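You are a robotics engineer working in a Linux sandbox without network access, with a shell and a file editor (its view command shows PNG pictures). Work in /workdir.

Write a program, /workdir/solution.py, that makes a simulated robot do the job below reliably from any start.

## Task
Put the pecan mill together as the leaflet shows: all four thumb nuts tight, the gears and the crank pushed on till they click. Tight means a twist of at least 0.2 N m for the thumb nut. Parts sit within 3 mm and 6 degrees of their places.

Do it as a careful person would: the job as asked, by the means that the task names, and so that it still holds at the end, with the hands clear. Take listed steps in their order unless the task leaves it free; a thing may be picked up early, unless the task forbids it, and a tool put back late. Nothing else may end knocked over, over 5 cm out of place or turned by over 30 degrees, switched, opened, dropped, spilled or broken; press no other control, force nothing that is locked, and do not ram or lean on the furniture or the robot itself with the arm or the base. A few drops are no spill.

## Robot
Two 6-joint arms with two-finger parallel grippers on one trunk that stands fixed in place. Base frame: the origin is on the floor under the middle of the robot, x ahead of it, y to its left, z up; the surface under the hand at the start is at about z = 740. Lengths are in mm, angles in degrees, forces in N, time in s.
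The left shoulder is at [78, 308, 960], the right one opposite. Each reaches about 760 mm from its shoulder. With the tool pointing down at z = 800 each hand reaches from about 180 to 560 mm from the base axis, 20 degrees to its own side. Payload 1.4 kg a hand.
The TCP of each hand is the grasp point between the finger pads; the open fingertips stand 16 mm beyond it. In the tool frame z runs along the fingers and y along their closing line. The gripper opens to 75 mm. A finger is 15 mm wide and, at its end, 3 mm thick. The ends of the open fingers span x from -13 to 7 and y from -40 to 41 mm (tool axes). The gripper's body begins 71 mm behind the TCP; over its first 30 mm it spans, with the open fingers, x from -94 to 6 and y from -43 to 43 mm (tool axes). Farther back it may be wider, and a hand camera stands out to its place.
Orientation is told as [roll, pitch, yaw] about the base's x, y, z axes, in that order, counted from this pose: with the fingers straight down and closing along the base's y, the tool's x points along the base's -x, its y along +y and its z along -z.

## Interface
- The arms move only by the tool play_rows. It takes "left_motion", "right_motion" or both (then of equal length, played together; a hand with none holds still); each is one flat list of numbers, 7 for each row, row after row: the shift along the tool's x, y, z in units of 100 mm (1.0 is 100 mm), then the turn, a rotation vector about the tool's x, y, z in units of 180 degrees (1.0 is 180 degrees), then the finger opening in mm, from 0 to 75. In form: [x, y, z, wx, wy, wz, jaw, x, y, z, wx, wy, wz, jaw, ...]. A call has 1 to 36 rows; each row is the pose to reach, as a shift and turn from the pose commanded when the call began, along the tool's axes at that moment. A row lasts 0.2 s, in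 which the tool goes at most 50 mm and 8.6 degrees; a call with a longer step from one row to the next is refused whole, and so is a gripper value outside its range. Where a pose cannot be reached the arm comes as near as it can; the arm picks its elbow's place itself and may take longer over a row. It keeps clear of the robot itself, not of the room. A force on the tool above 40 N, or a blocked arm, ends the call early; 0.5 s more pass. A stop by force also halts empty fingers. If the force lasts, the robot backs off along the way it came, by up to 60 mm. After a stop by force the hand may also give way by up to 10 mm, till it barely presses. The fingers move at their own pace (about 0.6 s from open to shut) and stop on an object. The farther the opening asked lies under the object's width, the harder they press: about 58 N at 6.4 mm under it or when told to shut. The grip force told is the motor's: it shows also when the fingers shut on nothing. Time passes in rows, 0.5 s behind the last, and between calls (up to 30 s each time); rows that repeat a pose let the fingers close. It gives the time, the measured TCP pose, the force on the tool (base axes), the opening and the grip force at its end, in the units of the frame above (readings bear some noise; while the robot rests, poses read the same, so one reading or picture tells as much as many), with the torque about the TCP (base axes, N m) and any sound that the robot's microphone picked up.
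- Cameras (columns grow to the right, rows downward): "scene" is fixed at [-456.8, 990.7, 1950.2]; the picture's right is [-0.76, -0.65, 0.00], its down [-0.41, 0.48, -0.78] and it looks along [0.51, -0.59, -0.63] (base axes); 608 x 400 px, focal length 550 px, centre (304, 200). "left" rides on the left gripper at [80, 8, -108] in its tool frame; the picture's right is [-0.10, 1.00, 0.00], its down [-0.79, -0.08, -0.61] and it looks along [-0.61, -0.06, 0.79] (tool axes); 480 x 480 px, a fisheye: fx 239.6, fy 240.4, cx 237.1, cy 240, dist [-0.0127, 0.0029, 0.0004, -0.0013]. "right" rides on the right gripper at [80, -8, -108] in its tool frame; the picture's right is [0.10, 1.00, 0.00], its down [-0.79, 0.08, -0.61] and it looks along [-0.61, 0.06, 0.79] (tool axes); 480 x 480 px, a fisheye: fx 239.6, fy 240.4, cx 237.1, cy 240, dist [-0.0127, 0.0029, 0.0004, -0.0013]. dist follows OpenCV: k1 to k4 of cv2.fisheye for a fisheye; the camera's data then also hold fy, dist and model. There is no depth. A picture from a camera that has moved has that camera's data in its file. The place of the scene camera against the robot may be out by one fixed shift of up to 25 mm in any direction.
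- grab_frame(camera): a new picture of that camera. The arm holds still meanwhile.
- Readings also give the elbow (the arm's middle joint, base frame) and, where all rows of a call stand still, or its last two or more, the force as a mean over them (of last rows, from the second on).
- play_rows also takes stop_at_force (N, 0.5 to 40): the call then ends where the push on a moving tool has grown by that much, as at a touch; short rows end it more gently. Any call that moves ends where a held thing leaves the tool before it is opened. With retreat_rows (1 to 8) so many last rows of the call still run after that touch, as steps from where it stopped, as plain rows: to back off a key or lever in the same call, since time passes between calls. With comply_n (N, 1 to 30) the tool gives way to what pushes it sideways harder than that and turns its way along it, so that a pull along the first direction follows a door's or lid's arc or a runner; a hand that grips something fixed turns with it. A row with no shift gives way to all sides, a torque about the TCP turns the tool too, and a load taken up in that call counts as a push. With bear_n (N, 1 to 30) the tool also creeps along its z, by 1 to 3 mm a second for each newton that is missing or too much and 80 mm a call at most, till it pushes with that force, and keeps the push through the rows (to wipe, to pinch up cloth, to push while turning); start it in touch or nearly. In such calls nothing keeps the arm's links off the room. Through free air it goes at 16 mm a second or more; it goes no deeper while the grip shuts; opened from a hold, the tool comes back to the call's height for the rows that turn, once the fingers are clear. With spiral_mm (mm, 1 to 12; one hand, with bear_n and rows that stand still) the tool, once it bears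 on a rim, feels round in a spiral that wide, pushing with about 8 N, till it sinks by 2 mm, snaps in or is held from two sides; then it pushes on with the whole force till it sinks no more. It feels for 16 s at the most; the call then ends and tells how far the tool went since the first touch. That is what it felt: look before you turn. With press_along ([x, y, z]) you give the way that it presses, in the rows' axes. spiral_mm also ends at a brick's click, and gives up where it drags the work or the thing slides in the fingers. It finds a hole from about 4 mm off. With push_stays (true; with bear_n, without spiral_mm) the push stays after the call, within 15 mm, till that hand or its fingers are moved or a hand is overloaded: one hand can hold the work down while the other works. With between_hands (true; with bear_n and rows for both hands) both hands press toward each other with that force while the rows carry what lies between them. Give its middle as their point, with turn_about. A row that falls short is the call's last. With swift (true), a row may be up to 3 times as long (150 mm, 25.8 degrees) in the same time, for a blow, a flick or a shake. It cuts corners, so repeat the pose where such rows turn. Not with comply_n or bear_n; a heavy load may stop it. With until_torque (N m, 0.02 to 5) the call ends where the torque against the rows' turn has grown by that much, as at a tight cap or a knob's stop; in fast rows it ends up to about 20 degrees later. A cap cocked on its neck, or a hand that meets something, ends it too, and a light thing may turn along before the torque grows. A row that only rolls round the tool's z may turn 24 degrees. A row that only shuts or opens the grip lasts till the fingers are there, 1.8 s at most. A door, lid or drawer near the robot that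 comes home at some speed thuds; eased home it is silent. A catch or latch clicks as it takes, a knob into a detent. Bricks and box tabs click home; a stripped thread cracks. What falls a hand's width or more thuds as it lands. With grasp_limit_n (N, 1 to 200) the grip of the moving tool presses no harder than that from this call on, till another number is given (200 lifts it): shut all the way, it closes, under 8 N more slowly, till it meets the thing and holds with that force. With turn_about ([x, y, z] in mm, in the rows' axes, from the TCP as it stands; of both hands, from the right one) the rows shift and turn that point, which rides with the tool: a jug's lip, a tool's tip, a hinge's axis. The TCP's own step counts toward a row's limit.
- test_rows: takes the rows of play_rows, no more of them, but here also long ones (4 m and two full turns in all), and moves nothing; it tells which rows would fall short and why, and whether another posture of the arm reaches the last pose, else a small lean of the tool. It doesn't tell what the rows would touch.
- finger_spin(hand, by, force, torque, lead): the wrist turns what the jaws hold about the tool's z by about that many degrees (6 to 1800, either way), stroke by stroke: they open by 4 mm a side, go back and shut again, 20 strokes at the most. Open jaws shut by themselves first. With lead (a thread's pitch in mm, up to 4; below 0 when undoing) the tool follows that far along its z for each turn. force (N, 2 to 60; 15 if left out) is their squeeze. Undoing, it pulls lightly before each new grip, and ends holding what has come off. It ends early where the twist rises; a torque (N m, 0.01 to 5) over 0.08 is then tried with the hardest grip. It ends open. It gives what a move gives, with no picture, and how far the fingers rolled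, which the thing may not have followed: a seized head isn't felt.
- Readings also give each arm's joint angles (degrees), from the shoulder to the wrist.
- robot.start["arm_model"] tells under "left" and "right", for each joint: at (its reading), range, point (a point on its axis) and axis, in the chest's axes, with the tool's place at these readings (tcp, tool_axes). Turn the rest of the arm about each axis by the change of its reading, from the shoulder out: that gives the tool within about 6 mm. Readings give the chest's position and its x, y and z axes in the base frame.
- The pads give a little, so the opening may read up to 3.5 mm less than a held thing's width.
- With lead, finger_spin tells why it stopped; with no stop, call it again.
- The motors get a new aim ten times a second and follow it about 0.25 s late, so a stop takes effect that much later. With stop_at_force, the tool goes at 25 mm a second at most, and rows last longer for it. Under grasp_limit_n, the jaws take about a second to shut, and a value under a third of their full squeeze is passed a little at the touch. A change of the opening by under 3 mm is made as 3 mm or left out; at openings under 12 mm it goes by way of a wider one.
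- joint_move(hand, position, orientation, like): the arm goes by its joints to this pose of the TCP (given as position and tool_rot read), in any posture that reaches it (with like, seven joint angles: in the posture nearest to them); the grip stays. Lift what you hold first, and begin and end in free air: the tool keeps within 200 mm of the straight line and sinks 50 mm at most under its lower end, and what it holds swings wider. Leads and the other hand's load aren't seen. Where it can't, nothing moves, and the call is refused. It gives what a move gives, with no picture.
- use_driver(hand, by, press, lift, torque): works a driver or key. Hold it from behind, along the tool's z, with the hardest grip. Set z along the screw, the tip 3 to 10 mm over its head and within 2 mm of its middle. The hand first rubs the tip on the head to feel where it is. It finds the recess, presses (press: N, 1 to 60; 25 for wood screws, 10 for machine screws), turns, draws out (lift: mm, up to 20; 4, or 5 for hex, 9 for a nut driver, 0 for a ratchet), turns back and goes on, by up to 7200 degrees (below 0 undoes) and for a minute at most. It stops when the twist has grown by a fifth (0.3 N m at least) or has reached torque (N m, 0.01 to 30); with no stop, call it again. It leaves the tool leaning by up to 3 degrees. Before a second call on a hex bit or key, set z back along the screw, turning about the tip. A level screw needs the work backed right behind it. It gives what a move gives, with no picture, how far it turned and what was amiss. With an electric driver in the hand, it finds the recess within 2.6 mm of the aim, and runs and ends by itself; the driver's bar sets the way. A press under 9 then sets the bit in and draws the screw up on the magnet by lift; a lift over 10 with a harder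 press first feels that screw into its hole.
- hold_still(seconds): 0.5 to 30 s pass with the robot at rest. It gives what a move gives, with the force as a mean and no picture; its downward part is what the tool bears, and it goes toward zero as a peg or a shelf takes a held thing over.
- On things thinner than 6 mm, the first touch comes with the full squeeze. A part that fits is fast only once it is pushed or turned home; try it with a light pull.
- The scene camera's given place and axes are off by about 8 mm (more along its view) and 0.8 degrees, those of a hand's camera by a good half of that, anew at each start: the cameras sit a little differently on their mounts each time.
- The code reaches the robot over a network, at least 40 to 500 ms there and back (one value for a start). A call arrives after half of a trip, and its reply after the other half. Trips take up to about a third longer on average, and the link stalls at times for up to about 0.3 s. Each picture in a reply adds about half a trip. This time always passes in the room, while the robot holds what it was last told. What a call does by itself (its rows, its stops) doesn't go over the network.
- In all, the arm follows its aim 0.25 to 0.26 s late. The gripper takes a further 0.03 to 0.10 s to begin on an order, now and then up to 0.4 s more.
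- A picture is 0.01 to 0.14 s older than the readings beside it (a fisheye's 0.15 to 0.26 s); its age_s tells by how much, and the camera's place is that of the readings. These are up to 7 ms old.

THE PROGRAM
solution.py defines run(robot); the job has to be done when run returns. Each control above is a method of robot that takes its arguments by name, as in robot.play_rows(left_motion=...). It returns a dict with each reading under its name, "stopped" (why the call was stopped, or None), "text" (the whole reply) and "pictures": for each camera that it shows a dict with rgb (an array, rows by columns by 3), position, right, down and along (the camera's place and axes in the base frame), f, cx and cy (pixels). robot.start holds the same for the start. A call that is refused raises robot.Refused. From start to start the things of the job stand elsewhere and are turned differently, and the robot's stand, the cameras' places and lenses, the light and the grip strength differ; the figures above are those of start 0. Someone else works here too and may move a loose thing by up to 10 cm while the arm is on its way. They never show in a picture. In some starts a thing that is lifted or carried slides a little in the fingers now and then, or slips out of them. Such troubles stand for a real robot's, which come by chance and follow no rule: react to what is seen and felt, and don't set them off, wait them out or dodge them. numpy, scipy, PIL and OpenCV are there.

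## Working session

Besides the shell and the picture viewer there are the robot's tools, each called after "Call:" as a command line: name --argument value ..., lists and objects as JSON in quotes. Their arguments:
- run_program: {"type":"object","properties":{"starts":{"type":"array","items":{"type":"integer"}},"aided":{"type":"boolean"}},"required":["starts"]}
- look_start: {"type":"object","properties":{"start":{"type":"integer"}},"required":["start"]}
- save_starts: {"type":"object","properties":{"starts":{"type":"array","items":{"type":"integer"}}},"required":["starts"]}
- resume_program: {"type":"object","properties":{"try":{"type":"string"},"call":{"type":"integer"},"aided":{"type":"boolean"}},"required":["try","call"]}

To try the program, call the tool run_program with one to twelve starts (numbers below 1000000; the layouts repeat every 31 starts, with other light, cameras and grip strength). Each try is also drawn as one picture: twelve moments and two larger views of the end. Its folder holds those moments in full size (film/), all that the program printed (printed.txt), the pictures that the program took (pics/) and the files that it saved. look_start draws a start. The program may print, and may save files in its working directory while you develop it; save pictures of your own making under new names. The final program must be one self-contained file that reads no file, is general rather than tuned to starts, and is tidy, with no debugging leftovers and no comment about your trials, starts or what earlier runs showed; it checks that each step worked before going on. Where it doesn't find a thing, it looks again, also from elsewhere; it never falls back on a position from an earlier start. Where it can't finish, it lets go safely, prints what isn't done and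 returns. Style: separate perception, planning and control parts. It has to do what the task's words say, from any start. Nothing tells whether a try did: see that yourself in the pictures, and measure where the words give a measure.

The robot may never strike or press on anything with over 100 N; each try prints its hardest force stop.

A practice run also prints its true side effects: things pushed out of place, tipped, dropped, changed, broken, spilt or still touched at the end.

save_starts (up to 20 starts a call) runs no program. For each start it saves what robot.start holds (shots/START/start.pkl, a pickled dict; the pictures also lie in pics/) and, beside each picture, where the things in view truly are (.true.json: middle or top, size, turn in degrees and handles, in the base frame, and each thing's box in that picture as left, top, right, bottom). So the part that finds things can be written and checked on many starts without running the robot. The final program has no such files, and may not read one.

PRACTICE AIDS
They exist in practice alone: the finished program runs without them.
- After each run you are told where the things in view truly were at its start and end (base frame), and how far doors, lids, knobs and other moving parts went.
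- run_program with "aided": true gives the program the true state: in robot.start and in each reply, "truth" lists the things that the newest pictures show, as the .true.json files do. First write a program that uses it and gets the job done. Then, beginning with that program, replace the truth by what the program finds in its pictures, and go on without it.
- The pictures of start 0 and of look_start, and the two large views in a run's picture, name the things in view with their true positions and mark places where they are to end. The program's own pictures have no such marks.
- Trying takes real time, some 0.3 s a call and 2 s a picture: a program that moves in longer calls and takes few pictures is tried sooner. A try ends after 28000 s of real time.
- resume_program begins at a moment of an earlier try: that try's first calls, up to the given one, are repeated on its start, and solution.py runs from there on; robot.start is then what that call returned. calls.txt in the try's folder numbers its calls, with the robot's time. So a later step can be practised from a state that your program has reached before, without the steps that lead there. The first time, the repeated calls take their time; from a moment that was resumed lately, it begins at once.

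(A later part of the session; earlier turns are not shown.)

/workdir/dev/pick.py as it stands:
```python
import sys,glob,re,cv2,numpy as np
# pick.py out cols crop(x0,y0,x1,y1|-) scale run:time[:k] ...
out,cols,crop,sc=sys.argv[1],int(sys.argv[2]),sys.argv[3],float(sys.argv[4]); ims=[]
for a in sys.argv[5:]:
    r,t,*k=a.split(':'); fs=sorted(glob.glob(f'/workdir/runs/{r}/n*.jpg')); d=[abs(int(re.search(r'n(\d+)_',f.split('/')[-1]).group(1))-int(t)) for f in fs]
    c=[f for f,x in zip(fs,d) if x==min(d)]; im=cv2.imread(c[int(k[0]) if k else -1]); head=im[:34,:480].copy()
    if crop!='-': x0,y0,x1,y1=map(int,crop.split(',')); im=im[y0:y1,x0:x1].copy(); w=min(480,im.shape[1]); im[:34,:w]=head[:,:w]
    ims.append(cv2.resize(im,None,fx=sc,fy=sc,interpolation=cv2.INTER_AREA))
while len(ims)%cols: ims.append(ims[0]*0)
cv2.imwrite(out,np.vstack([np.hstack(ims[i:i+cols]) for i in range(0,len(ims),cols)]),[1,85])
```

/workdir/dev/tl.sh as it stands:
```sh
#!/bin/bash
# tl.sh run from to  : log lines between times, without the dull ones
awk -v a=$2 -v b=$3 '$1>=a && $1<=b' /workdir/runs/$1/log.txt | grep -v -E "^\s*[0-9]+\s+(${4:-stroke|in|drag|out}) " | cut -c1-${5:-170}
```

```bash
cd /workdir && dev/tl.sh 043_start148 444 920 "stroke|drag|out" 150 | grep -v -E " in [0-9]" | cut -c1-135 | head -120
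```

```text
  444   mill left 0.71 [0.7 -1.2 3.9 -0.1 -0.1 -0.0]
  444   confirm catch box 1.2 [0.8 0.6 -1.1 0.8 0.7 -0.4] [TRUE [[1.7 -21.8 30.0] 0 0 [748.0 792.0]]]
  444   pushed -0.8 [0.8 0.6 -1.1 0.8 0.7 -0.4]
  444 STEP 4 putting the white bearing in calls 186 cpu 45
  444 take white bearing [515.0 263.0 740.0] 1 cost 1.8 jaw 24 z [0.0 -0.0 -1.0]
  454   see white bearing 1.49 [2.0 -1.9 -0.4 0.2 -0.0 0.1]
  457   see white bearing 1.17 [0.4 0.3 -0.3 0.4 -0.0 -1.1]
  461   shut [0.3 -1.3 0.8 0.0 -0.2 0.1] w 9.3
  463   held 0.69  [-0.3 -0.3 1.3 -0.6 -1.1 -0.8] w 9.3
  463 insert white bearing left z [0.0 -0.0 -1.0]
  468   held 0.81  [-0.2 -0.4 1.2 -0.3 -1.2 -0.4] w 9.3
  468   mill left 0.69 [-0.3 -0.1 -0.0 0.0 -0.0 -0.3]
  475   aside 0.47 0.73 1.16 [1.2 0.1 -1.9 2.1 2.0 -1.5]
  491   held 0.8  [-0.7 -0.1 0.9 -2.2 -1.1 1.7] w 9.3
  491   mill left 0.67 [0.5 2.1 1.0 0.2 -0.1 -0.2]
  494   mouth [0.8 43.1 170.1] [TRUE [[2.5 44.8 170.0] -180 1 [897.0 923.0]]]
  512   probe 0 15.9 [-3.4 -0.2 0.6]
  520   probe 3 15.2 [-2.9 -0.8 -0.1]
  528   probe -3 15.1 [-3.0 -1.7 -0.2]
  536   probe 6 14.6 [-3.5 0.4 -0.7]
  544   probe 0 15.3 [-2.9 -0.3 0.1]
  553   probe -6 16.2 [-2.5 -1.7 0.9]
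  564   held 0.81  [-0.7 -0.1 0.9 -2.1 -0.3 1.6] w 9.3
  564   mill left 0.68 [0.1 0.2 0.2 0.0 -0.0 -0.2]
  571   aside 0.48 0.7 1.1 [0.6 0.1 -0.9 2.0 1.3 -1.0]
  585   held 0.82  [-0.5 -0.0 0.6 -2.1 -1.1 1.0] w 9.3
  585   mill left 0.67 [-0.1 1.9 1.5 0.0 0.0 0.0]
  588   mouth [-0.4 43.7 170.1] [TRUE [[0.6 45.9 170.0] -180 0 [897.0 923.0]]]
  606   probe 0 17.1 [-2.5 -0.2 1.1]
  614   probe 3 15.6 [-2.1 -1.8 -0.3]
  622   probe -3 15.6 [-2.5 -1.6 -0.3]
  631   probe 6 15.0 [-2.8 0.2 -0.9]
  639   probe 0 16.0 [-2.1 0.1 0.1]
  647   probe -6 16.2 [-1.8 -2.1 0.2]
  658   held 0.78  [-0.6 0.2 0.6 -1.8 -0.2 0.5] w 9.3
  658   mill left 0.68 [-0.3 1.6 0.5 0.1 0.1 -0.1]
  665   aside 0.47 0.72 1.19 [-0.2 -0.0 -0.1 1.7 1.1 0.0]
  680   held 0.82  [0.0 -0.1 0.3 -2.1 -0.7 0.2] w 9.3
  680   mill left 0.67 [-0.4 0.4 1.8 0.0 0.2 -0.2]
  683   mouth [-2.6 42.5 171.9] [TRUE [[-2.2 43.0 172.0] -180 0 [899.0 924.0]]]
  703   probe 0 18.6 [-2.4 0.6 0.4]
  711   probe 3 18.0 [-2.3 -0.4 -0.2]
  719   probe -3 18.1 [-2.3 -1.4 -0.1]
  727   probe 6 16.6 [-3.0 0.7 -1.6]
  735   probe 0 18.3 [-2.3 0.7 0.1]
  744   probe -6 19.2 [-1.6 -1.2 1.0]
  755 TROUBLE the white bearing does not go in @put_in>insert
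  755 put back white bearing
  803   inspect 4 [[[512.9 266.3 740.2] [-0.0 0.0 10.0] 1.34] [[513.3 264.1 739.5] [-0.0 0.0 10.0] 1.45]] [[[526.0 257.0 752.0] 161.0 0
  803 search 0 3 [[white bearing [513.0 266.0 740.0] 1.34]] doubtful []
  803 take white bearing [377.0 311.0 740.0] 1 cost 1.6 jaw 24 z [-0.0 -0.0 -1.0]
  816   see white bearing 1.56 [-1.6 1.6 0.0 -0.4 0.0 -0.2]
  818   see white bearing 1.26 [0.4 -0.6 0.3 0.1 -0.0 -0.4]
  822   shut [0.3 1.0 0.5 -0.1 -0.1 -0.1] w 9.3
  824   held 0.77  [0.3 1.2 -0.4 -1.2 1.1 -1.7] w 9.3
  824 lay white bearing [364.0 48.0 740.0]
  835   held 0.82  [-0.6 -0.2 2.0 -1.0 -0.8 -0.4] w 9.3
  840   down [0.0 0.2 1.6 -0.1 0.0 0.0]
  846 take white bearing [364.0 48.0 740.0] 1 cost 1.9 jaw 24 z [0.3 0.0 -0.9]
  848   see white bearing 1.41 [2.4 0.5 0.8 -0.3 -0.1 0.1]
  851   see white bearing 1.25 [0.7 1.4 0.2 -0.6 -0.1 0.4]
  855   shut [0.6 0.6 0.5 -0.0 0.1 -0.0] w 9.3
  857   held 0.75  [-0.9 -0.3 1.7 -1.1 -0.0 -0.1] w 9.3
  857 insert white bearing left z [0.3 -0.2 -0.9]
  864   held 0.76  [-2.4 -0.5 3.9 -0.7 -0.8 -0.2] w 9.3
  864   mill left 0.61 [-0.3 2.4 -0.8 0.3 -0.2 0.2]
  871   aside 0.48 0.76 1.2 [2.0 0.1 -2.6 1.4 1.7 -1.7]
  888   held 0.75  [-0.8 0.0 0.6 -1.3 -0.9 1.6] w 9.3
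  888   mill left 0.63 [0.3 -0.3 -0.9 -0.1 -0.3 -0.1]
  890   mouth [-1.0 45.1 166.9] [TRUE [[0.6 45.9 167.0] 0 1 [894.0 919.0]]]
  906   in -3 0.8 [-1.5 -0.4 -0.0]
  912   mill left 0.65 [-0.0 1.2 0.2 -0.0 -0.5 0.3]
  912   confirm white bearing 1.23 [2.7 0.5 7.0 0.1 2.7 -0.4] [TRUE [[1.2 45.1 102.0] 0 0 [830.0 855.0]]]
  912 STEP 5 putting the white bearing in calls 378 cpu 54
  912 take white bearing [513.0 264.0 740.0] 1 cost 1.7 jaw 24 z [0.0 -0.0 -1.0]
  917   see white bearing 1.5 [0.7 -2.6 -0.3 0.1 -0.0 -0.2]
  920   see white bearing 1.21 [0.6 0.5 -0.4 0.4 0.1 0.4]
```

```bash
cd /workdir && dev/tl.sh 043_start148 494 514 "stroke" 150; echo; dev/tl.sh 043_start148 890 907 "stroke" 150; echo; dev/tl.sh 043_start148 912 1750 "stroke|drag|out|in|held|mill|see|shut" 135 | grep -v "probe [-36]"; echo;  dev/tl.sh 043_start148 2080 2460 "stroke|drag|out|in|held|mill|see|shut" 135| grep -v "probe [-36]"; echo; dev/tl.sh 043_start150 1540 1960 "stroke|drag|out|in|held|mill|see|shut" 135| grep -v "probe [-36]"; grep -n "def frame_pieces" -A22 src/25_parts.py; grep -n "def bearing_pieces" -A9 src/25_parts.py; head -12 src/25_parts.py
```

```text
  494   mouth [0.8 43.1 170.1] [TRUE [[2.5 44.8 170.0] -180 1 [897.0 923.0]]]
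  496   in 60.3 60.3 [0.4 -0.4 0.0]
  498   in 52.3 52.7 [-0.5 -1.1 0.0]
  499   in 44.7 46.5 [-0.8 -0.1 0.0]
  501   in 38.5 38.9 [-0.8 -1.3 0.0]
  503   in 30.9 28.3 [-1.3 -0.7 0.0]
  505   in 20.3 19.1 [-1.2 -1.2 0.0]
  506   in 11.1 15.3 [-2.9 -0.8 0.0]
  512   probe 0 15.9 [-3.4 -0.2 0.6]

  890   mouth [-1.0 45.1 166.9] [TRUE [[0.6 45.9 167.0] 0 1 [894.0 919.0]]]
  893   in 57.1 57.6 [-0.9 0.4 0.0]
  894   in 49.6 47.7 [-2.3 0.6 0.0]
  896   in 39.7 40.7 [-1.3 -0.4 0.0]
  898   in 32.7 33.7 [-1.3 1.1 0.0]
  899   in 25.7 26.0 [-1.4 -0.1 0.0]
  901   in 18.0 18.8 [-1.5 1.1 0.0]
  902   in 10.8 11.1 [-1.4 -0.2 0.0]
  904   in 3.1 3.8 [-1.7 0.1 0.0]
  906   in -3 0.8 [-1.5 -0.4 -0.0]

  912   confirm white bearing 1.23 [2.7 0.5 7.0 0.1 2.7 -0.4] [TRUE [[1.2 45.1 102.0] 0 0 [830.0 855.0]]]
  912 STEP 5 putting the white bearing in calls 378 cpu 54
  912 take white bearing [513.0 264.0 740.0] 1 cost 1.7 jaw 24 z [0.0 -0.0 -1.0]
  926 insert white bearing left z [0.0 0.0 -1.0]
  939   aside 0.47 0.7 1.22 [1.2 0.1 -1.7 2.0 1.2 -0.6]
  954   mouth [0.3 -43.7 170.8] [TRUE [[0.8 -41.2 171.0] -180 1 [898.0 924.0]]]
  974   probe 0 18.6 [-1.3 -0.1 0.7]
 1005   probe 0 17.5 [-1.3 -2.1 -0.4]
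 1033   aside 0.48 0.7 1.25 [0.3 0.1 -1.0 2.3 1.0 -0.7]
 1046   mouth [-0.0 -44.7 168.5] [TRUE [[1.1 -43.4 169.0] -180 1 [896.0 921.0]]]
 1065   probe 0 17.9 [-1.2 -0.1 0.9]
 1097   probe 0 18.0 [-1.3 -1.4 1.0]
 1125   aside 0.48 0.7 1.17 [0.2 0.0 -0.9 2.2 1.6 -1.4]
 1136   mouth [-0.5 -44.8 167.3] [TRUE [[-0.0 -41.7 167.0] -180 0 [895.0 920.0]]]
 1154   probe 0 18.9 [-1.6 -1.5 1.1]
 1186   probe 0 18.3 [-0.8 -2.1 0.5]
 1207 TROUBLE the white bearing does not go in @put_in>insert
 1207 put back white bearing
 1260   inspect 4 [[[515.2 265.0 739.5] [-0.0 0.0 10.0] 1.3] [[515.7 264.4 739.6] [-0.0 0.0 10.0] 1.45]] [[[528.0 257.0 752.0] 162.0 0]
 1260 search 0 3 [[white bearing [515.0 265.0 739.0] 1.3]] doubtful []
 1260 take white bearing [516.0 264.0 740.0] 1 cost 1.7 jaw 24 z [0.0 -0.0 -1.0]
 1279 insert white bearing left z [0.0 -0.0 -1.0]
 1291   aside 0.47 0.7 1.22 [0.9 0.1 -1.9 1.8 1.2 -0.8]
 1309   mouth [-0.1 -43.8 169.1] [TRUE [[0.4 -43.4 169.0] -180 1 [896.0 922.0]]]
 1326   probe 0 19.6 [-2.1 0.7 -0.3]
 1358   probe 0 19.0 [-1.4 -0.5 -0.9]
 1384   aside 0.47 0.68 1.19 [0.3 0.0 -0.8 1.7 1.3 -0.3]
 1402   mouth [0.4 -45.0 171.3] [TRUE [[0.9 -44.3 172.0] -180 1 [899.0 925.0]]]
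 1422   probe 0 20.5 [-1.6 0.1 -0.1]
 1453   probe 0 19.7 [-1.6 -1.2 -0.8]
 1479   aside 0.47 0.7 1.18 [0.4 0.0 -0.8 1.7 1.3 -1.0]
 1497   mouth [0.2 -44.6 169.1] [TRUE [[0.2 -41.2 169.0] -180 0 [897.0 922.0]]]
 1515   probe 0 20.5 [-2.2 -0.6 1.1]
 1547   probe 0 19.9 [-1.1 -2.1 0.5]
 1568 TROUBLE the white bearing does not go in @put_in>insert
 1568 put back white bearing
 1614   inspect 2 [[[516.1 265.6 739.0] [-0.0 0.0 10.0] 1.35]] [[[529.0 258.0 752.0] 162.0 0] [[484.0 197.0 842.0] -31.0 0]]
 1614 search 0 3 [[white bearing [516.0 266.0 739.0] 1.35]] doubtful []
 1614 shove [420.0 200.0] -15 5 []
 1672 shove [422.0 207.0] -14 2 []
 1672 take white bearing [516.0 266.0 740.0] 1 cost 5.3 jaw 38.4 z [0.1 -0.4 -0.9]
 1694 insert white bearing left z [0.1 -0.0 -1.0]
 1706   aside 0.48 0.71 1.17 [0.0 0.0 -1.4 1.9 0.7 -1.5]
 1718   mouth [0.9 -43.5 168.7] [TRUE [[0.9 -42.1 169.0] -180 1 [897.0 922.0]]]
 1738   probe 0 5.0 [-1.0 0.7 0.1]
 1744   confirm white bearing 1.31 [-0.5 0.2 -0.2 -0.1 0.6 0.1] [TRUE [[-0.8 -43.6 102.0] -179 0 [830.0 855.0]]]
 1744 STEP 6 putting the black roller in calls 718 cpu 81
 1744 take black roller [694.0 368.0 768.0] 1 cost 1.9 jaw 50 z [0.8 -0.1 -0.6]

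 2086   confirm blue bearing 1.36 [-0.3 0.5 -0.5 -0.2 -0.8 -0.3] [TRUE [[0.4 44.8 132.0] 0 0 [855.0 889.0]]]
 2086 STEP 9 putting the blue bearing in calls 873 cpu 98
 2086 take blue bearing [610.0 219.0 740.0] 1 cost 7.1 jaw 38.4 z [0.4 0.4 -0.8]
 2102 insert blue bearing left z [0.6 -0.1 -0.8]
 2116   aside 0.48 0.71 1.36 [0.3 0.0 2.9 -1.4 -0.6 2.6]
 2130   mouth [-0.1 -44.5 173.8] [TRUE [[-1.2 -45.7 175.0] -180 0 [898.0 933.0]]]
 2143   probe 0 15.7 [-0.7 1.6 0.3]
 2175   probe 0 15.5 [-1.2 0.2 0.0]
 2197   aside 0.48 0.73 1.36 [-0.2 -0.0 0.6 -0.7 -0.3 1.8]
 2209   mouth [0.0 -44.5 174.1] [TRUE [[-0.5 -44.5 175.0] -180 0 [897.0 933.0]]]
 2222   probe 0 16.0 [-1.2 2.0 -0.0]
 2254   probe 0 15.9 [-2.0 -0.7 -0.1]
 2276   aside 0.48 0.72 1.41 [0.1 -0.0 0.6 -1.8 -0.7 2.6]
 2288   mouth [-0.2 -44.8 174.2] [TRUE [[-0.5 -44.5 175.0] -179 2 [898.0 933.0]]]
 2301   probe 0 16.2 [-1.2 1.4 0.1]
 2333   probe 0 15.6 [-1.6 -0.8 -0.5]
 2349 TROUBLE the blue bearing does not go in @put_in>insert
 2349 put back blue bearing
 2394   inspect 4 [[[570.1 68.3 741.6] [-0.0 0.0 10.0] 1.18]] [[[447.0 244.0 872.0] -15.0 0] [[580.0 59.0 757.0] -161.0 0]]
 2394 search 0 3 [[blue bearing [570.0 68.0 742.0] 1.18]] doubtful []
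 2394 take blue bearing [570.0 68.0 742.0] 1 cost 1.8 jaw 24 z [0.6 0.2 -0.8]
 2407 insert blue bearing left z [0.6 -0.1 -0.8]
 2419   aside 0.48 0.7 1.32 [1.8 0.0 -2.3 0.3 -0.2 -0.0]
 2432   mouth [-0.4 -43.5 173.6] [TRUE [[-0.5 -44.5 175.0] 179 1 [897.0 933.0]]]
 2442   probe 0 28.8 [-1.3 2.6 -4.8]
 2455   confirm blue bearing 1.4 [-0.2 0.4 -0.2 -0.3 0.9 -0.7] [TRUE [[-0.1 -42.3 132.0] -180 0 [855.0 889.0]]]
 2455 STEP 10 putting the hopper in calls 1019 cpu 107
 2455 take hopper [595.0 -97.0 740.0] -1 cost 1.3 jaw 17.2 z [0.8 -0.1 -0.6]

 1549   mouth [-0.3 -42.6 174.0] [TRUE [[0.4 -43.8 173.0] -1 1 [896.0 931.0]]]
 1565   probe 0 13.3 [-0.9 2.3 0.5]
 1599   probe 0 12.8 [-0.0 1.0 -0.0]
 1626   aside 0.57 0.73 1.46 [-1.6 0.0 -0.5 1.8 0.5 -1.5]
 1646   mouth [-1.5 -44.1 174.6] [TRUE [[-2.5 -43.0 174.0] 0 1 [896.0 931.0]]]
 1663   probe 0 13.4 [-0.9 1.7 0.7]
 1697   probe 0 12.8 [0.1 0.7 0.1]
 1723   aside 0.57 0.7 1.46 [-2.0 0.1 -0.6 1.6 0.6 -0.7]
 1739   mouth [0.7 -43.9 173.7] [TRUE [[-1.0 -41.4 173.0] 0 1 [896.0 931.0]]]
 1755   probe 0 12.9 [-0.2 -0.3 0.1]
 1789   probe 0 12.5 [1.1 -0.5 -0.3]
 1807 TROUBLE the blue bearing does not go in @put_in>insert
 1807 put back blue bearing
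 1856   inspect 2 [[[631.2 120.0 738.2] [0.0 0.0 10.0] 1.34]] [[[538.0 88.0 872.0] 106.0 0] [[633.0 122.0 757.0] -61.0 0]]
 1856 search 0 3 [[blue bearing [631.0 120.0 738.0] 1.34]] doubtful []
 1856 take blue bearing [631.0 120.0 740.0] 1 cost 2.5 jaw 24 z [0.3 -0.6 -0.8]
 1871 insert blue bearing left z [0.2 -0.6 -0.8]
 1883   aside 0.48 0.68 1.34 [1.0 0.1 -3.6 1.0 1.5 -0.6]
 1903   mouth [-1.7 -44.8 169.8] [TRUE [[-0.9 -44.5 168.0] 0 0 [891.0 926.0]]]
 1921   probe 0 2.7 [-2.1 1.1 0.3]
 1928   confirm blue bearing 1.41 [-0.2 -0.0 0.5 -0.3 1.8 -0.4] [TRUE [[-0.6 -43.6 132.0] 0 0 [855.0 889.0]]]
 1928 STEP 10 putting the hopper in calls 749 cpu 101
 1928 take hopper [543.0 -207.0 740.0] -1 cost 0.9 jaw 17.2 z [0.8 0.0 -0.6]
 1950 insert hopper right z [0.7 0.3 -0.6]
12:def frame_pieces():
13-    pieces = [box((-100, 100), (-76, 64), (2, FLOOR)), box((-40, 40), (-53, -35), (54.5, SILL)),
14-              box((-40, 40), (35, 53), (FLOOR, SILL))]
15-    for i in SIGNS:
16-        pieces.append(box((i * 44, i * 50), (-35, 35), (FLOOR, TOP)))
17-        for j in SIGNS:
18-            pieces += [box((i * 40, i * 88), (j * 35, j * 53), (FLOOR, TOP)),
19-                       box((i * 34.7, i * 40), (j * 49.5, j * 53), (SILL, TOP)),
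20-                       box((i * 34.7, i * 40), (j * 35, j * 38.5), (SILL, TOP))]
21-    return pieces + [barrel(2.7, (TOP, STUD_TOP), stud) for stud in STUDS]
22-
23-
24-def bearing_pieces(paint, height, notched_on_top):
25-    notched, plain, sense = (height, 0, -1) if notched_on_top else (0, height, 1)
26-    arcs = [circle(5.6, 0, 6, (x, notched), (0, 180 * sense))[:, :2] for x in (AXLE_X, -AXLE_X)]
27-    face = np.vstack([(-39, plain), (39, plain), (39, notched), *arcs, (-39, notched), (-39, plain)])
28-    edges = [line(np.insert(face, 1, y, axis=1)) for y in (-5, 5)]
29-    edges += [line([(x, -5, z), (x, 5, z)]) for x, z in face[:-1] if abs(z - notched) < 0.1 or z == plain]
30-    return [Piece(box((-39, 39), (-5, 5), (0, height)).corners, paint=paint)] + edges
31-
32-
33-def box_pieces():
34-    walls = [box((-35.5, 35.5), ys, (2, 44)) for ys in ((-41, -37.8), (54.8, 58))]
24:def bearing_pieces(paint, height, notched_on_top):
25-    notched, plain, sense = (height, 0, -1) if notched_on_top else (0, height, 1)
26-    arcs = [circle(5.6, 0, 6, (x, notched), (0, 180 * sense))[:, :2] for x in (AXLE_X, -AXLE_X)]
27-    face = np.vstack([(-39, plain), (39, plain), (39, notched), *arcs, (-39, notched), (-39, plain)])
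28-    edges = [line(np.insert(face, 1, y, axis=1)) for y in (-5, 5)]
29-    edges += [line([(x, -5, z), (x, 5, z)]) for x, z in face[:-1] if abs(z - notched) < 0.1 or z == plain]
30-    return [Piece(box((-39, 39), (-5, 5), (0, height)).corners, paint=paint)] + edges
31-
32-
33-def box_pieces():
# ---------------------------------------------------------------- the kit and the hand
# The mill's axes: origin on the bench under the rollers' gap, x along the mill, -y to its front, z up.

TABLE = 740.0
FLOOR, SILL, TOP, STUD_TOP = 5.5, 89.3, 149.4, 169.2
SLOT_Y, AXLE_X, AXLE_Z, PLATE = 44.0, 20.0, 114.2, 4.0
STUDS = [(x, y) for y in (44.0, -44.0) for x in (-74.0, 74.0)]
LEVEL = spin(X, 90)  # lays a z axis level, pointing to the front
SIGNS = (1, -1)


def frame_pieces():
```

```bash
cd /workdir && cat dev/st.py dev/pics.py; grep -n "FINGER" -A3 src/25_parts.py | head -30; awk '$0 ~ /t ?=? ?50[5-9]|51[0-2]/' runs/043_start148/calls.txt | head -3; sed -n 200,203p runs/043_start148/calls.txt | cut -c1-400
```

```text
# load a dev state offline:  shop=state('033_start96',2)
import sys,glob,types,os
os.chdir('/workdir')
M=types.ModuleType('solution'); sys.modules['solution']=M
src='\n'.join(open(f).read() for f in sorted(glob.glob('/workdir/src/*.py')))+open('/workdir/dev/w.py').read()
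exec(compile(src,'sol','exec'),globals())
def log(*a,**k): print(*[_f(x) for x in a])
def note(*a): pass
print=_print
def state(run,k): return _load(None,glob.glob(f'/workdir/runs/{run}*/state{k:02d}.z')[0])[0]
exec(open('/workdir/dev/st.py').read())
import json,re
from PIL import Image
def pics_of(run):
    t=[float(l.split()[1]) for l in open(f'runs/{run}/calls.txt') if l[0].isdigit() and 'grab_frame' in l]
    fs=sorted(glob.glob(f'runs/{run}/pics/*.png'),key=lambda f:int(os.path.basename(f).split('_')[0]))
    fs=[f for f in fs if not os.path.basename(f).startswith('000')]
    assert len(fs)==len(t),(len(fs),len(t))
    return [(a,f) for a,f in zip(t,fs) if 'scene' not in f]
def view_of(shop,f,width):
    p=json.load(open(f[:-4]+'.json')); p['rgb']=np.array(Image.open(f).convert('RGB'))
    return View(p,shop.hands['right' in f].arm,width)
def views_until(shop,run,t,n,width=4): return [view_of(shop,f,width) for a,f in pics_of(run) if a<t+1.2][-n:]
def view_at(shop,run,t,width): return views_until(shop,run,t,1,width)[0]
def state_at(run,t):
    k=[int(l.split()[2]) for l in open(f'runs/{run}/log.txt') if ' STEP ' in l and float(l.split()[0])<=t][-1]
    return state(run,max(k,1))
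89:FINGER = [(15.5, -6, 5, 2.6), (8, -12.5, 6.5, 2.8), (0, -19.3, 7, 3.9), (-10, -25.7, 7, 5.4), (-20, -32.1, 7, 8.6),
90-          (-30, -40.6, 7, 13), (-40, -49.3, 7, 17.2), (-50, -61.1, 7, 21.3), (-60, -80, 7, 23.7)]
91-
92-
--
100:                 for z, back, front, thick in FINGER for relief in [max(0, -20 - z) / 20]]
101-        pieces += [Piece(np.vstack(pair)) for pair in zip(rings, rings[1:])]
102-        pieces += [line([r[1] for r in rings[:-1]]), line([r[3] for r in rings[:-2]]), line(rings[0][:2])]
103-    return Shape(pieces, 1.5)
215 512.4 s play_rows
510 1255.6 s play_rows
511 1255.8 s grab_frame
200 482.4 s play_rows
201 484.6 s play_rows
202 486.7 s play_rows
203 488.8 s play_rows
```

```bash
cd /workdir && python3 dev/pick.py v/a.jpg 3 200,150,760,760 0.8 043_start148:475 043_start148:491 043_start148:888 043_start148:2116:0 043_start148:2128 043_start150:1626:0
```

```text
(no output)
```

View /workdir/v/a.jpg

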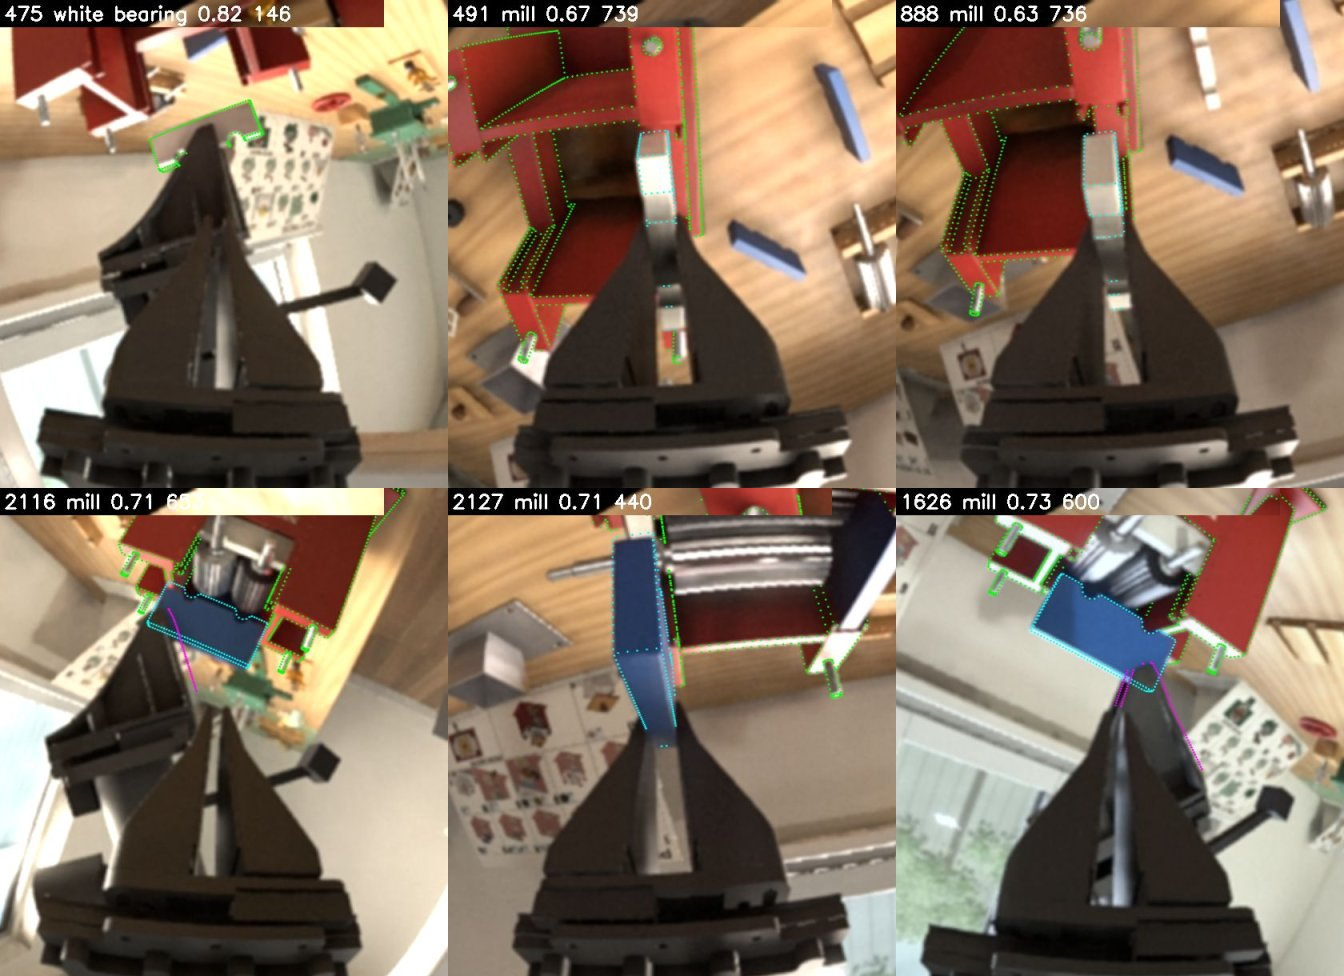

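```bash
cd /workdir && sed -n '1,/^def resting_places/p' src/52_transfer.py; sed -n '/^def best_stop/,$p' src/52_transfer.py
```

```text
# ---------------------------------------------------------------- planning: taking parts to their seats

Pick = namedtuple("Pick", "cost arm grip part place jaw")  # place: the part's, turned as the grip wants it
Put = namedtuple("Put", "cost hold place taker")  # taker: the other hand's pick, or None if the part is laid down
NO_PUT = Put(np.inf, None, None, None)
PICK_SLACK, SEAT_SLACK = 14, 5  # by how much the fingers open beyond a part's width
BRACE_JAW = 18
USUAL_PUSH = 22.0  # N, to click a gear on


def before(seat, mill):
    """The robot and the mill, as it is when a seat's turn comes."""
    earlier = LEAFLET[:LEAFLET.index(seat)] if seat in LEAFLET else []
    return [(ROBOT, np.eye(4)), (FRAME, mill)] + [(other.kind.shape, mill @ other.place) for other in earlier]


def grip_strains(arm, grips, places, ways, slack, obstacles, wanted=True, least=1.0):
    """For each grip on a part and each place of the part, the strain of the way that goes with them."""
    strains = np.full((len(grips), len(places)), np.inf)
    tools, widths, _ = map(np.array, zip(*grips))
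    for width in set(widths):
        some = np.flatnonzero((widths == width) & wanted)
        poses = (places @ tools[some, None]).reshape(-1, 4, 4)
        found = np.full(len(poses), np.inf)
        reached = np.flatnonzero(leeway(arm.joints(poses)) > 0) if len(some) else []
        if len(reached):
            found[reached] = strain(arm, ways(poses[reached]), min(OPEN, width + slack), obstacles, least)
        strains[some] = found.reshape(len(some), len(places))
    return strains


def bench_strains(arm, grips, places, obstacles, wanted=True, least=1.0, slack=PICK_SLACK):
    def ways(tools):
        return np.concatenate([backed(tools, (0, 15, 35, 55)), shifted(tools, [40 * Z])], axis=1)

    return grip_strains(arm, grips, places, ways, slack, obstacles, wanted, least)


def bracing(push):
    """The force with which a hand holds the mill against a push."""
    return -push * np.clip(0.8 - 11.2 / np.linalg.norm(push), 0, 0.4) - 14 * Z


def braces(arm, mill, other, poses):
    """The poses at which a hand can hold the seated hopper, their strains, and their room from the other arm as it pushes at some poses.

    The robot keeps the arms' aims apart, which lie far beyond the hands then.
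    """
    def bulk(one, joints):
        return np.concatenate([carried(one.tool(joints), hand_balls(BRACE_JAW)[-26::2]), arm_balls(one.side, joints)], axis=1)

    def room(a, b):
        gaps = cdist(a.reshape(-1, 4)[:, :3], b.reshape(-1, 4)[:, :3]) - a.reshape(-1, 4)[:, 3:] - b.reshape(-1, 4)[:, 3]
        return gaps.reshape(a.shape[:2] + b.shape[:2]).min(axis=(1, 3))

    places, push = mill @ HOPPER_SEAT.place @ HOPPER.turns, USUAL_PUSH * mill[:3, 1]
    strains = bench_strains(arm, HOPPER.grips, places, before(HOPPER_SEAT, mill))
    tools = (places @ np.array([grip.tool for grip in HOPPER.grips])[:, None])[np.isfinite(strains)]
    holding, pushing = arm.joints(tools), other.joints(poses)
    aims = strained(arm.side, holding, bracing(push)), strained(other.side, pushing, push)
    rooms = np.minimum(room(bulk(arm, holding), bulk(other, pushing)) - 10, room(bulk(arm, aims[0]), bulk(other, aims[1])))
    return tools, strains[np.isfinite(strains)] + np.maximum(10 - leeway(aims[0]), 0) / 5, rooms


def plan_braces(arm, mill, other, tool):
    """Poses, in the mill's axes, at which a hand can steady the mill; first those far from the other arm."""
    tools, strains, rooms = braces(arm, mill, other, tool[None])
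    return [inv(mill) @ tools[k] for k in np.argsort(strains - np.minimum(rooms[:, 0], 90) / 12) if rooms[k, 0] > -15]


def seat_strains(arm, grips, seat, mill, obstacles, wanted=True, least=1.0):
    steps = np.vstack([np.outer((0, 0.15, 0.3, 0.65), seat.lead * seat.out), seat.hover]) @ mill[:3, :3].T

    def ways(tools):
        return np.concatenate([shifted(tools, steps), backed(tools, (20, 50))], axis=1)

    strains = grip_strains(arm, grips, mill @ seat.stops, ways, SEAT_SLACK, obstacles, wanted, least)
    if seat in PRESS_SEATS:
        tools = (mill @ seat.stops @ np.array([grip.tool for grip in grips])[:, None])[np.isfinite(strains)]
        room = braces(Arm(-arm.side, arm.mount), mill, arm, tools)[2].max(axis=0, initial=-30)
        strains[np.isfinite(strains)] += np.maximum(55 - room, 0) / 12
    return strains


def grip_costs(kind):
    return np.array([grip.cost for grip in kind.grips])


def seat_costs(arms, seat, mill, obstacles):
    """For each arm and each grip, what it takes to bring a part into its seat."""
    return np.array([seat_strains(arm, seat.kind.grips, seat, mill, obstacles, seat.serving).min(axis=1)
                     for arm in arms]) + grip_costs(seat.kind)


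def onward_costs(arms, seat, bench, *without):
    """The costs of seating a part as the bench is now, but for some loose parts."""
    costs = seat_costs(arms, seat, bench.mill, bench.obstacles(*without))
    for arm, spurned in bench.spurned:
        costs[arms.index(arm), [grip is spurned for grip in seat.kind.grips]] += 5
    return costs


def picks(arms, part, obstacles, onward=None):
    """The ways to pick a part up, the best first, given what each arm's grips cost from there on."""
    kind, found = part.kind, []
    places = part.place @ kind.turns
    tools = places @ np.array([grip.tool for grip in kind.grips])[:, None]
    shunned = sum(4 * (np.add(*gap(tool, tools)) < 22) for tool in part.tried)
    for arm, costs in zip(arms, [grip_costs(kind)] * len(arms) if onward is None else onward):
        strains = bench_strains(arm, kind.grips, places, obstacles, np.isfinite(costs)) + costs[:, None] + shunned
        found += [Pick(row.min(), arm, grip, part, places[row.argmin()], min(OPEN, grip.width + PICK_SLACK))
                  for grip, row in zip(kind.grips, strains) if row.min() < np.inf]
    return sorted(found, key=lambda pick: pick.cost)


def headroom(kind, place, tool, jaw):
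    """How far open fingers can sink from a pose before they touch a lying part or the bench; None if that is far."""
    drops = np.arange(-3, 12.5, 0.5)
    floor = apply(place, kind.shape.corners)[:, 2].min()
    free = clearance(carried(shifted(tool[None], np.outer(drops, -Z))[0], hand_balls(jaw)), [(kind.shape, place)], floor=floor)
    return drops[np.argmax(free < 0.2)] if free[0] > 0.2 > free.min() else None


def skewed_picks(arms, part, obstacles):
    """Picks for a part that no hand can meet squarely: the fingers come askew and turn it as they shut."""
    kind, found = part.kind, []
    around = obstacles + [(kind.shape, part.place)]
    for angle in range(12, kind.skew_limit + 1, 12):
        skews = np.array([shift(z=8) @ spin(axis, angle) @ shift(z=-8) for axis in circle(1, 0, 12)[:-1, [0, 2, 1]]])
        for grip in kind.grips:
            places = (part.place @ kind.turns[:, None] @ grip.tool @ skews @ inv(grip.tool)).reshape(-1, 4, 4)
            for arm in arms:
                row = bench_strains(arm, [grip], places, around, slack=PICK_SLACK + 0.6 * angle)[0] + grip.cost + angle / 8
                if row.min() < np.inf:
                    found.append(Pick(row.min(), arm, grip, part, places[row.argmin()], min(OPEN, grip.width + PICK_SLACK + 0.6 * angle)))
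        if len(found) > 3:
            break
    return sorted(found, key=lambda pick: pick.cost)


def any_picks(arms, part, obstacles):
    return some_of(picks(arms, part, obstacles) or skewed_picks(arms, part, obstacles))


def some_of(holds, count=24):
    """The best holds and an even choice of the others."""
    return holds[:count // 3] + holds[count // 3::len(holds) // (count - count // 3) + 1]


def resting_places(part, room, near):
def best_stop(hold, seat, bench):
    """The place in its seat, in the mill's axes, that a part is brought to the most easily as it is held; or None."""
    if not seat.serves(hold.meant) or gap(hold.meant.tool, hold.grip.tool)[1] > 15 and seat in PRESS_SEATS:
        return None
    strains = seat_strains(hold.arm, [hold.grip], seat, bench.mill, bench.obstacles(), least=-2.5)[0]
    hanging = 1 - seat.stops[:, 2, 1] if seat.kind is CRANK else 0
    return seat.stops[np.argmin(strains + hanging)] if strains.min() < np.inf else None


Sweep = namedtuple("Sweep", "rating arm tools entry")  # the hand comes down from above one of the poses
SWEEP_STEP, SWEEP_JAW, SWEEP_HOVER = 7.5, 34, 30


def plan_sweep(arms, seat, mill, obstacles):
    """The hand and its poses, in the mill's axes, for the best clockwise stroke on a nut that has come down."""
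    best = Sweep(-np.inf, None, None, 0)
    turns = np.array([spin(Z, -angle) for angle in np.arange(0, 450, SWEEP_STEP)])
    for grip in [g for g in pinches((0, 0, 11), Y, 26, ((0, 0, 8.5),)) if g.tool[2, 2] < -0.7]:
        tools = seat.place @ turns @ grip.tool
        for arm in arms:
            strains, entries = [strain(arm, shifted(mill @ tools, np.outer(heights, Z)), SWEEP_JAW, obstacles, least)
                                for heights, least in (((0, 8), 2.0), ((18, SWEEP_HOVER), 0.0))]
            smooth, run = abs(np.diff(arm.joints(mill @ tools), axis=0, prepend=0)).max(axis=1) < 4 * SWEEP_STEP, 0
            for k in range(len(tools)):
                run = (run * smooth[k] + 1) * np.isfinite(strains[k])
                length = min(run, 12)
                first = k + 1 - (run + length) // 2
                chosen = slice(first, first + length)
                if length > 3 and entries[chosen].min() < np.inf:
                    rating = np.log(length - 2) - 0.9 * np.arccos(-grip.tool[2, 2]) - 0.1 * strains[chosen].mean()
                    if rating > best.rating:
                        best = Sweep(rating, arm, tools[chosen], entries[chosen].argmin())
    return best
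```

```bash
cd /workdir; ls; wc -l src/*; ls runs | tail -15; cat mk.sh
```

```text
__pycache__
data
dev
loc.py
mk.sh
mont.py
pics
runs
shots
solution.py
src
src_038
src_040
src_041
src_043
start0
tab.py
tab2.py
v
    14 src/00_head.py
    88 src/10_geometry.py
   117 src/20_shapes.py
   107 src/25_parts.py
   230 src/30_vision.py
   198 src/40_arms.py
    71 src/42_bench.py
   207 src/43_finder.py
   100 src/44_sights.py
   192 src/45_kit.py
   102 src/48_bench.py
   152 src/50_planning.py
   346 src/52_transfer.py
   139 src/54_millplan.py
   260 src/60_control.py
   182 src/62_shop.py
   274 src/64_handling.py
   440 src/66_fitting.py
    84 src/70_job.py
  3303 total
041_start141
041_start142
042_start139
043_start143
043_start144
043_start145
043_start146
043_start147
043_start148
043_start149
043_start150
043_start151
043_start152
043_start153
043_start154
#!/bin/bash
# usage: mk.sh            -> final solution.py (debug lines stripped)
#        mk.sh w 'stmt'   -> dev build with dev/w.py and extra statements
cd /workdir
if [ $# = 0 ]; then (for f in src/*.py; do grep -v '  #D$' $f; echo; echo; done) | python3 -c "import sys;print(sys.stdin.read().rstrip())" > solution.py
else (for f in src/*.py; do cat $f; echo; echo; done; cat dev/$1.py; echo "$2") > solution.py; fi
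python3 -m py_compile solution.py
```

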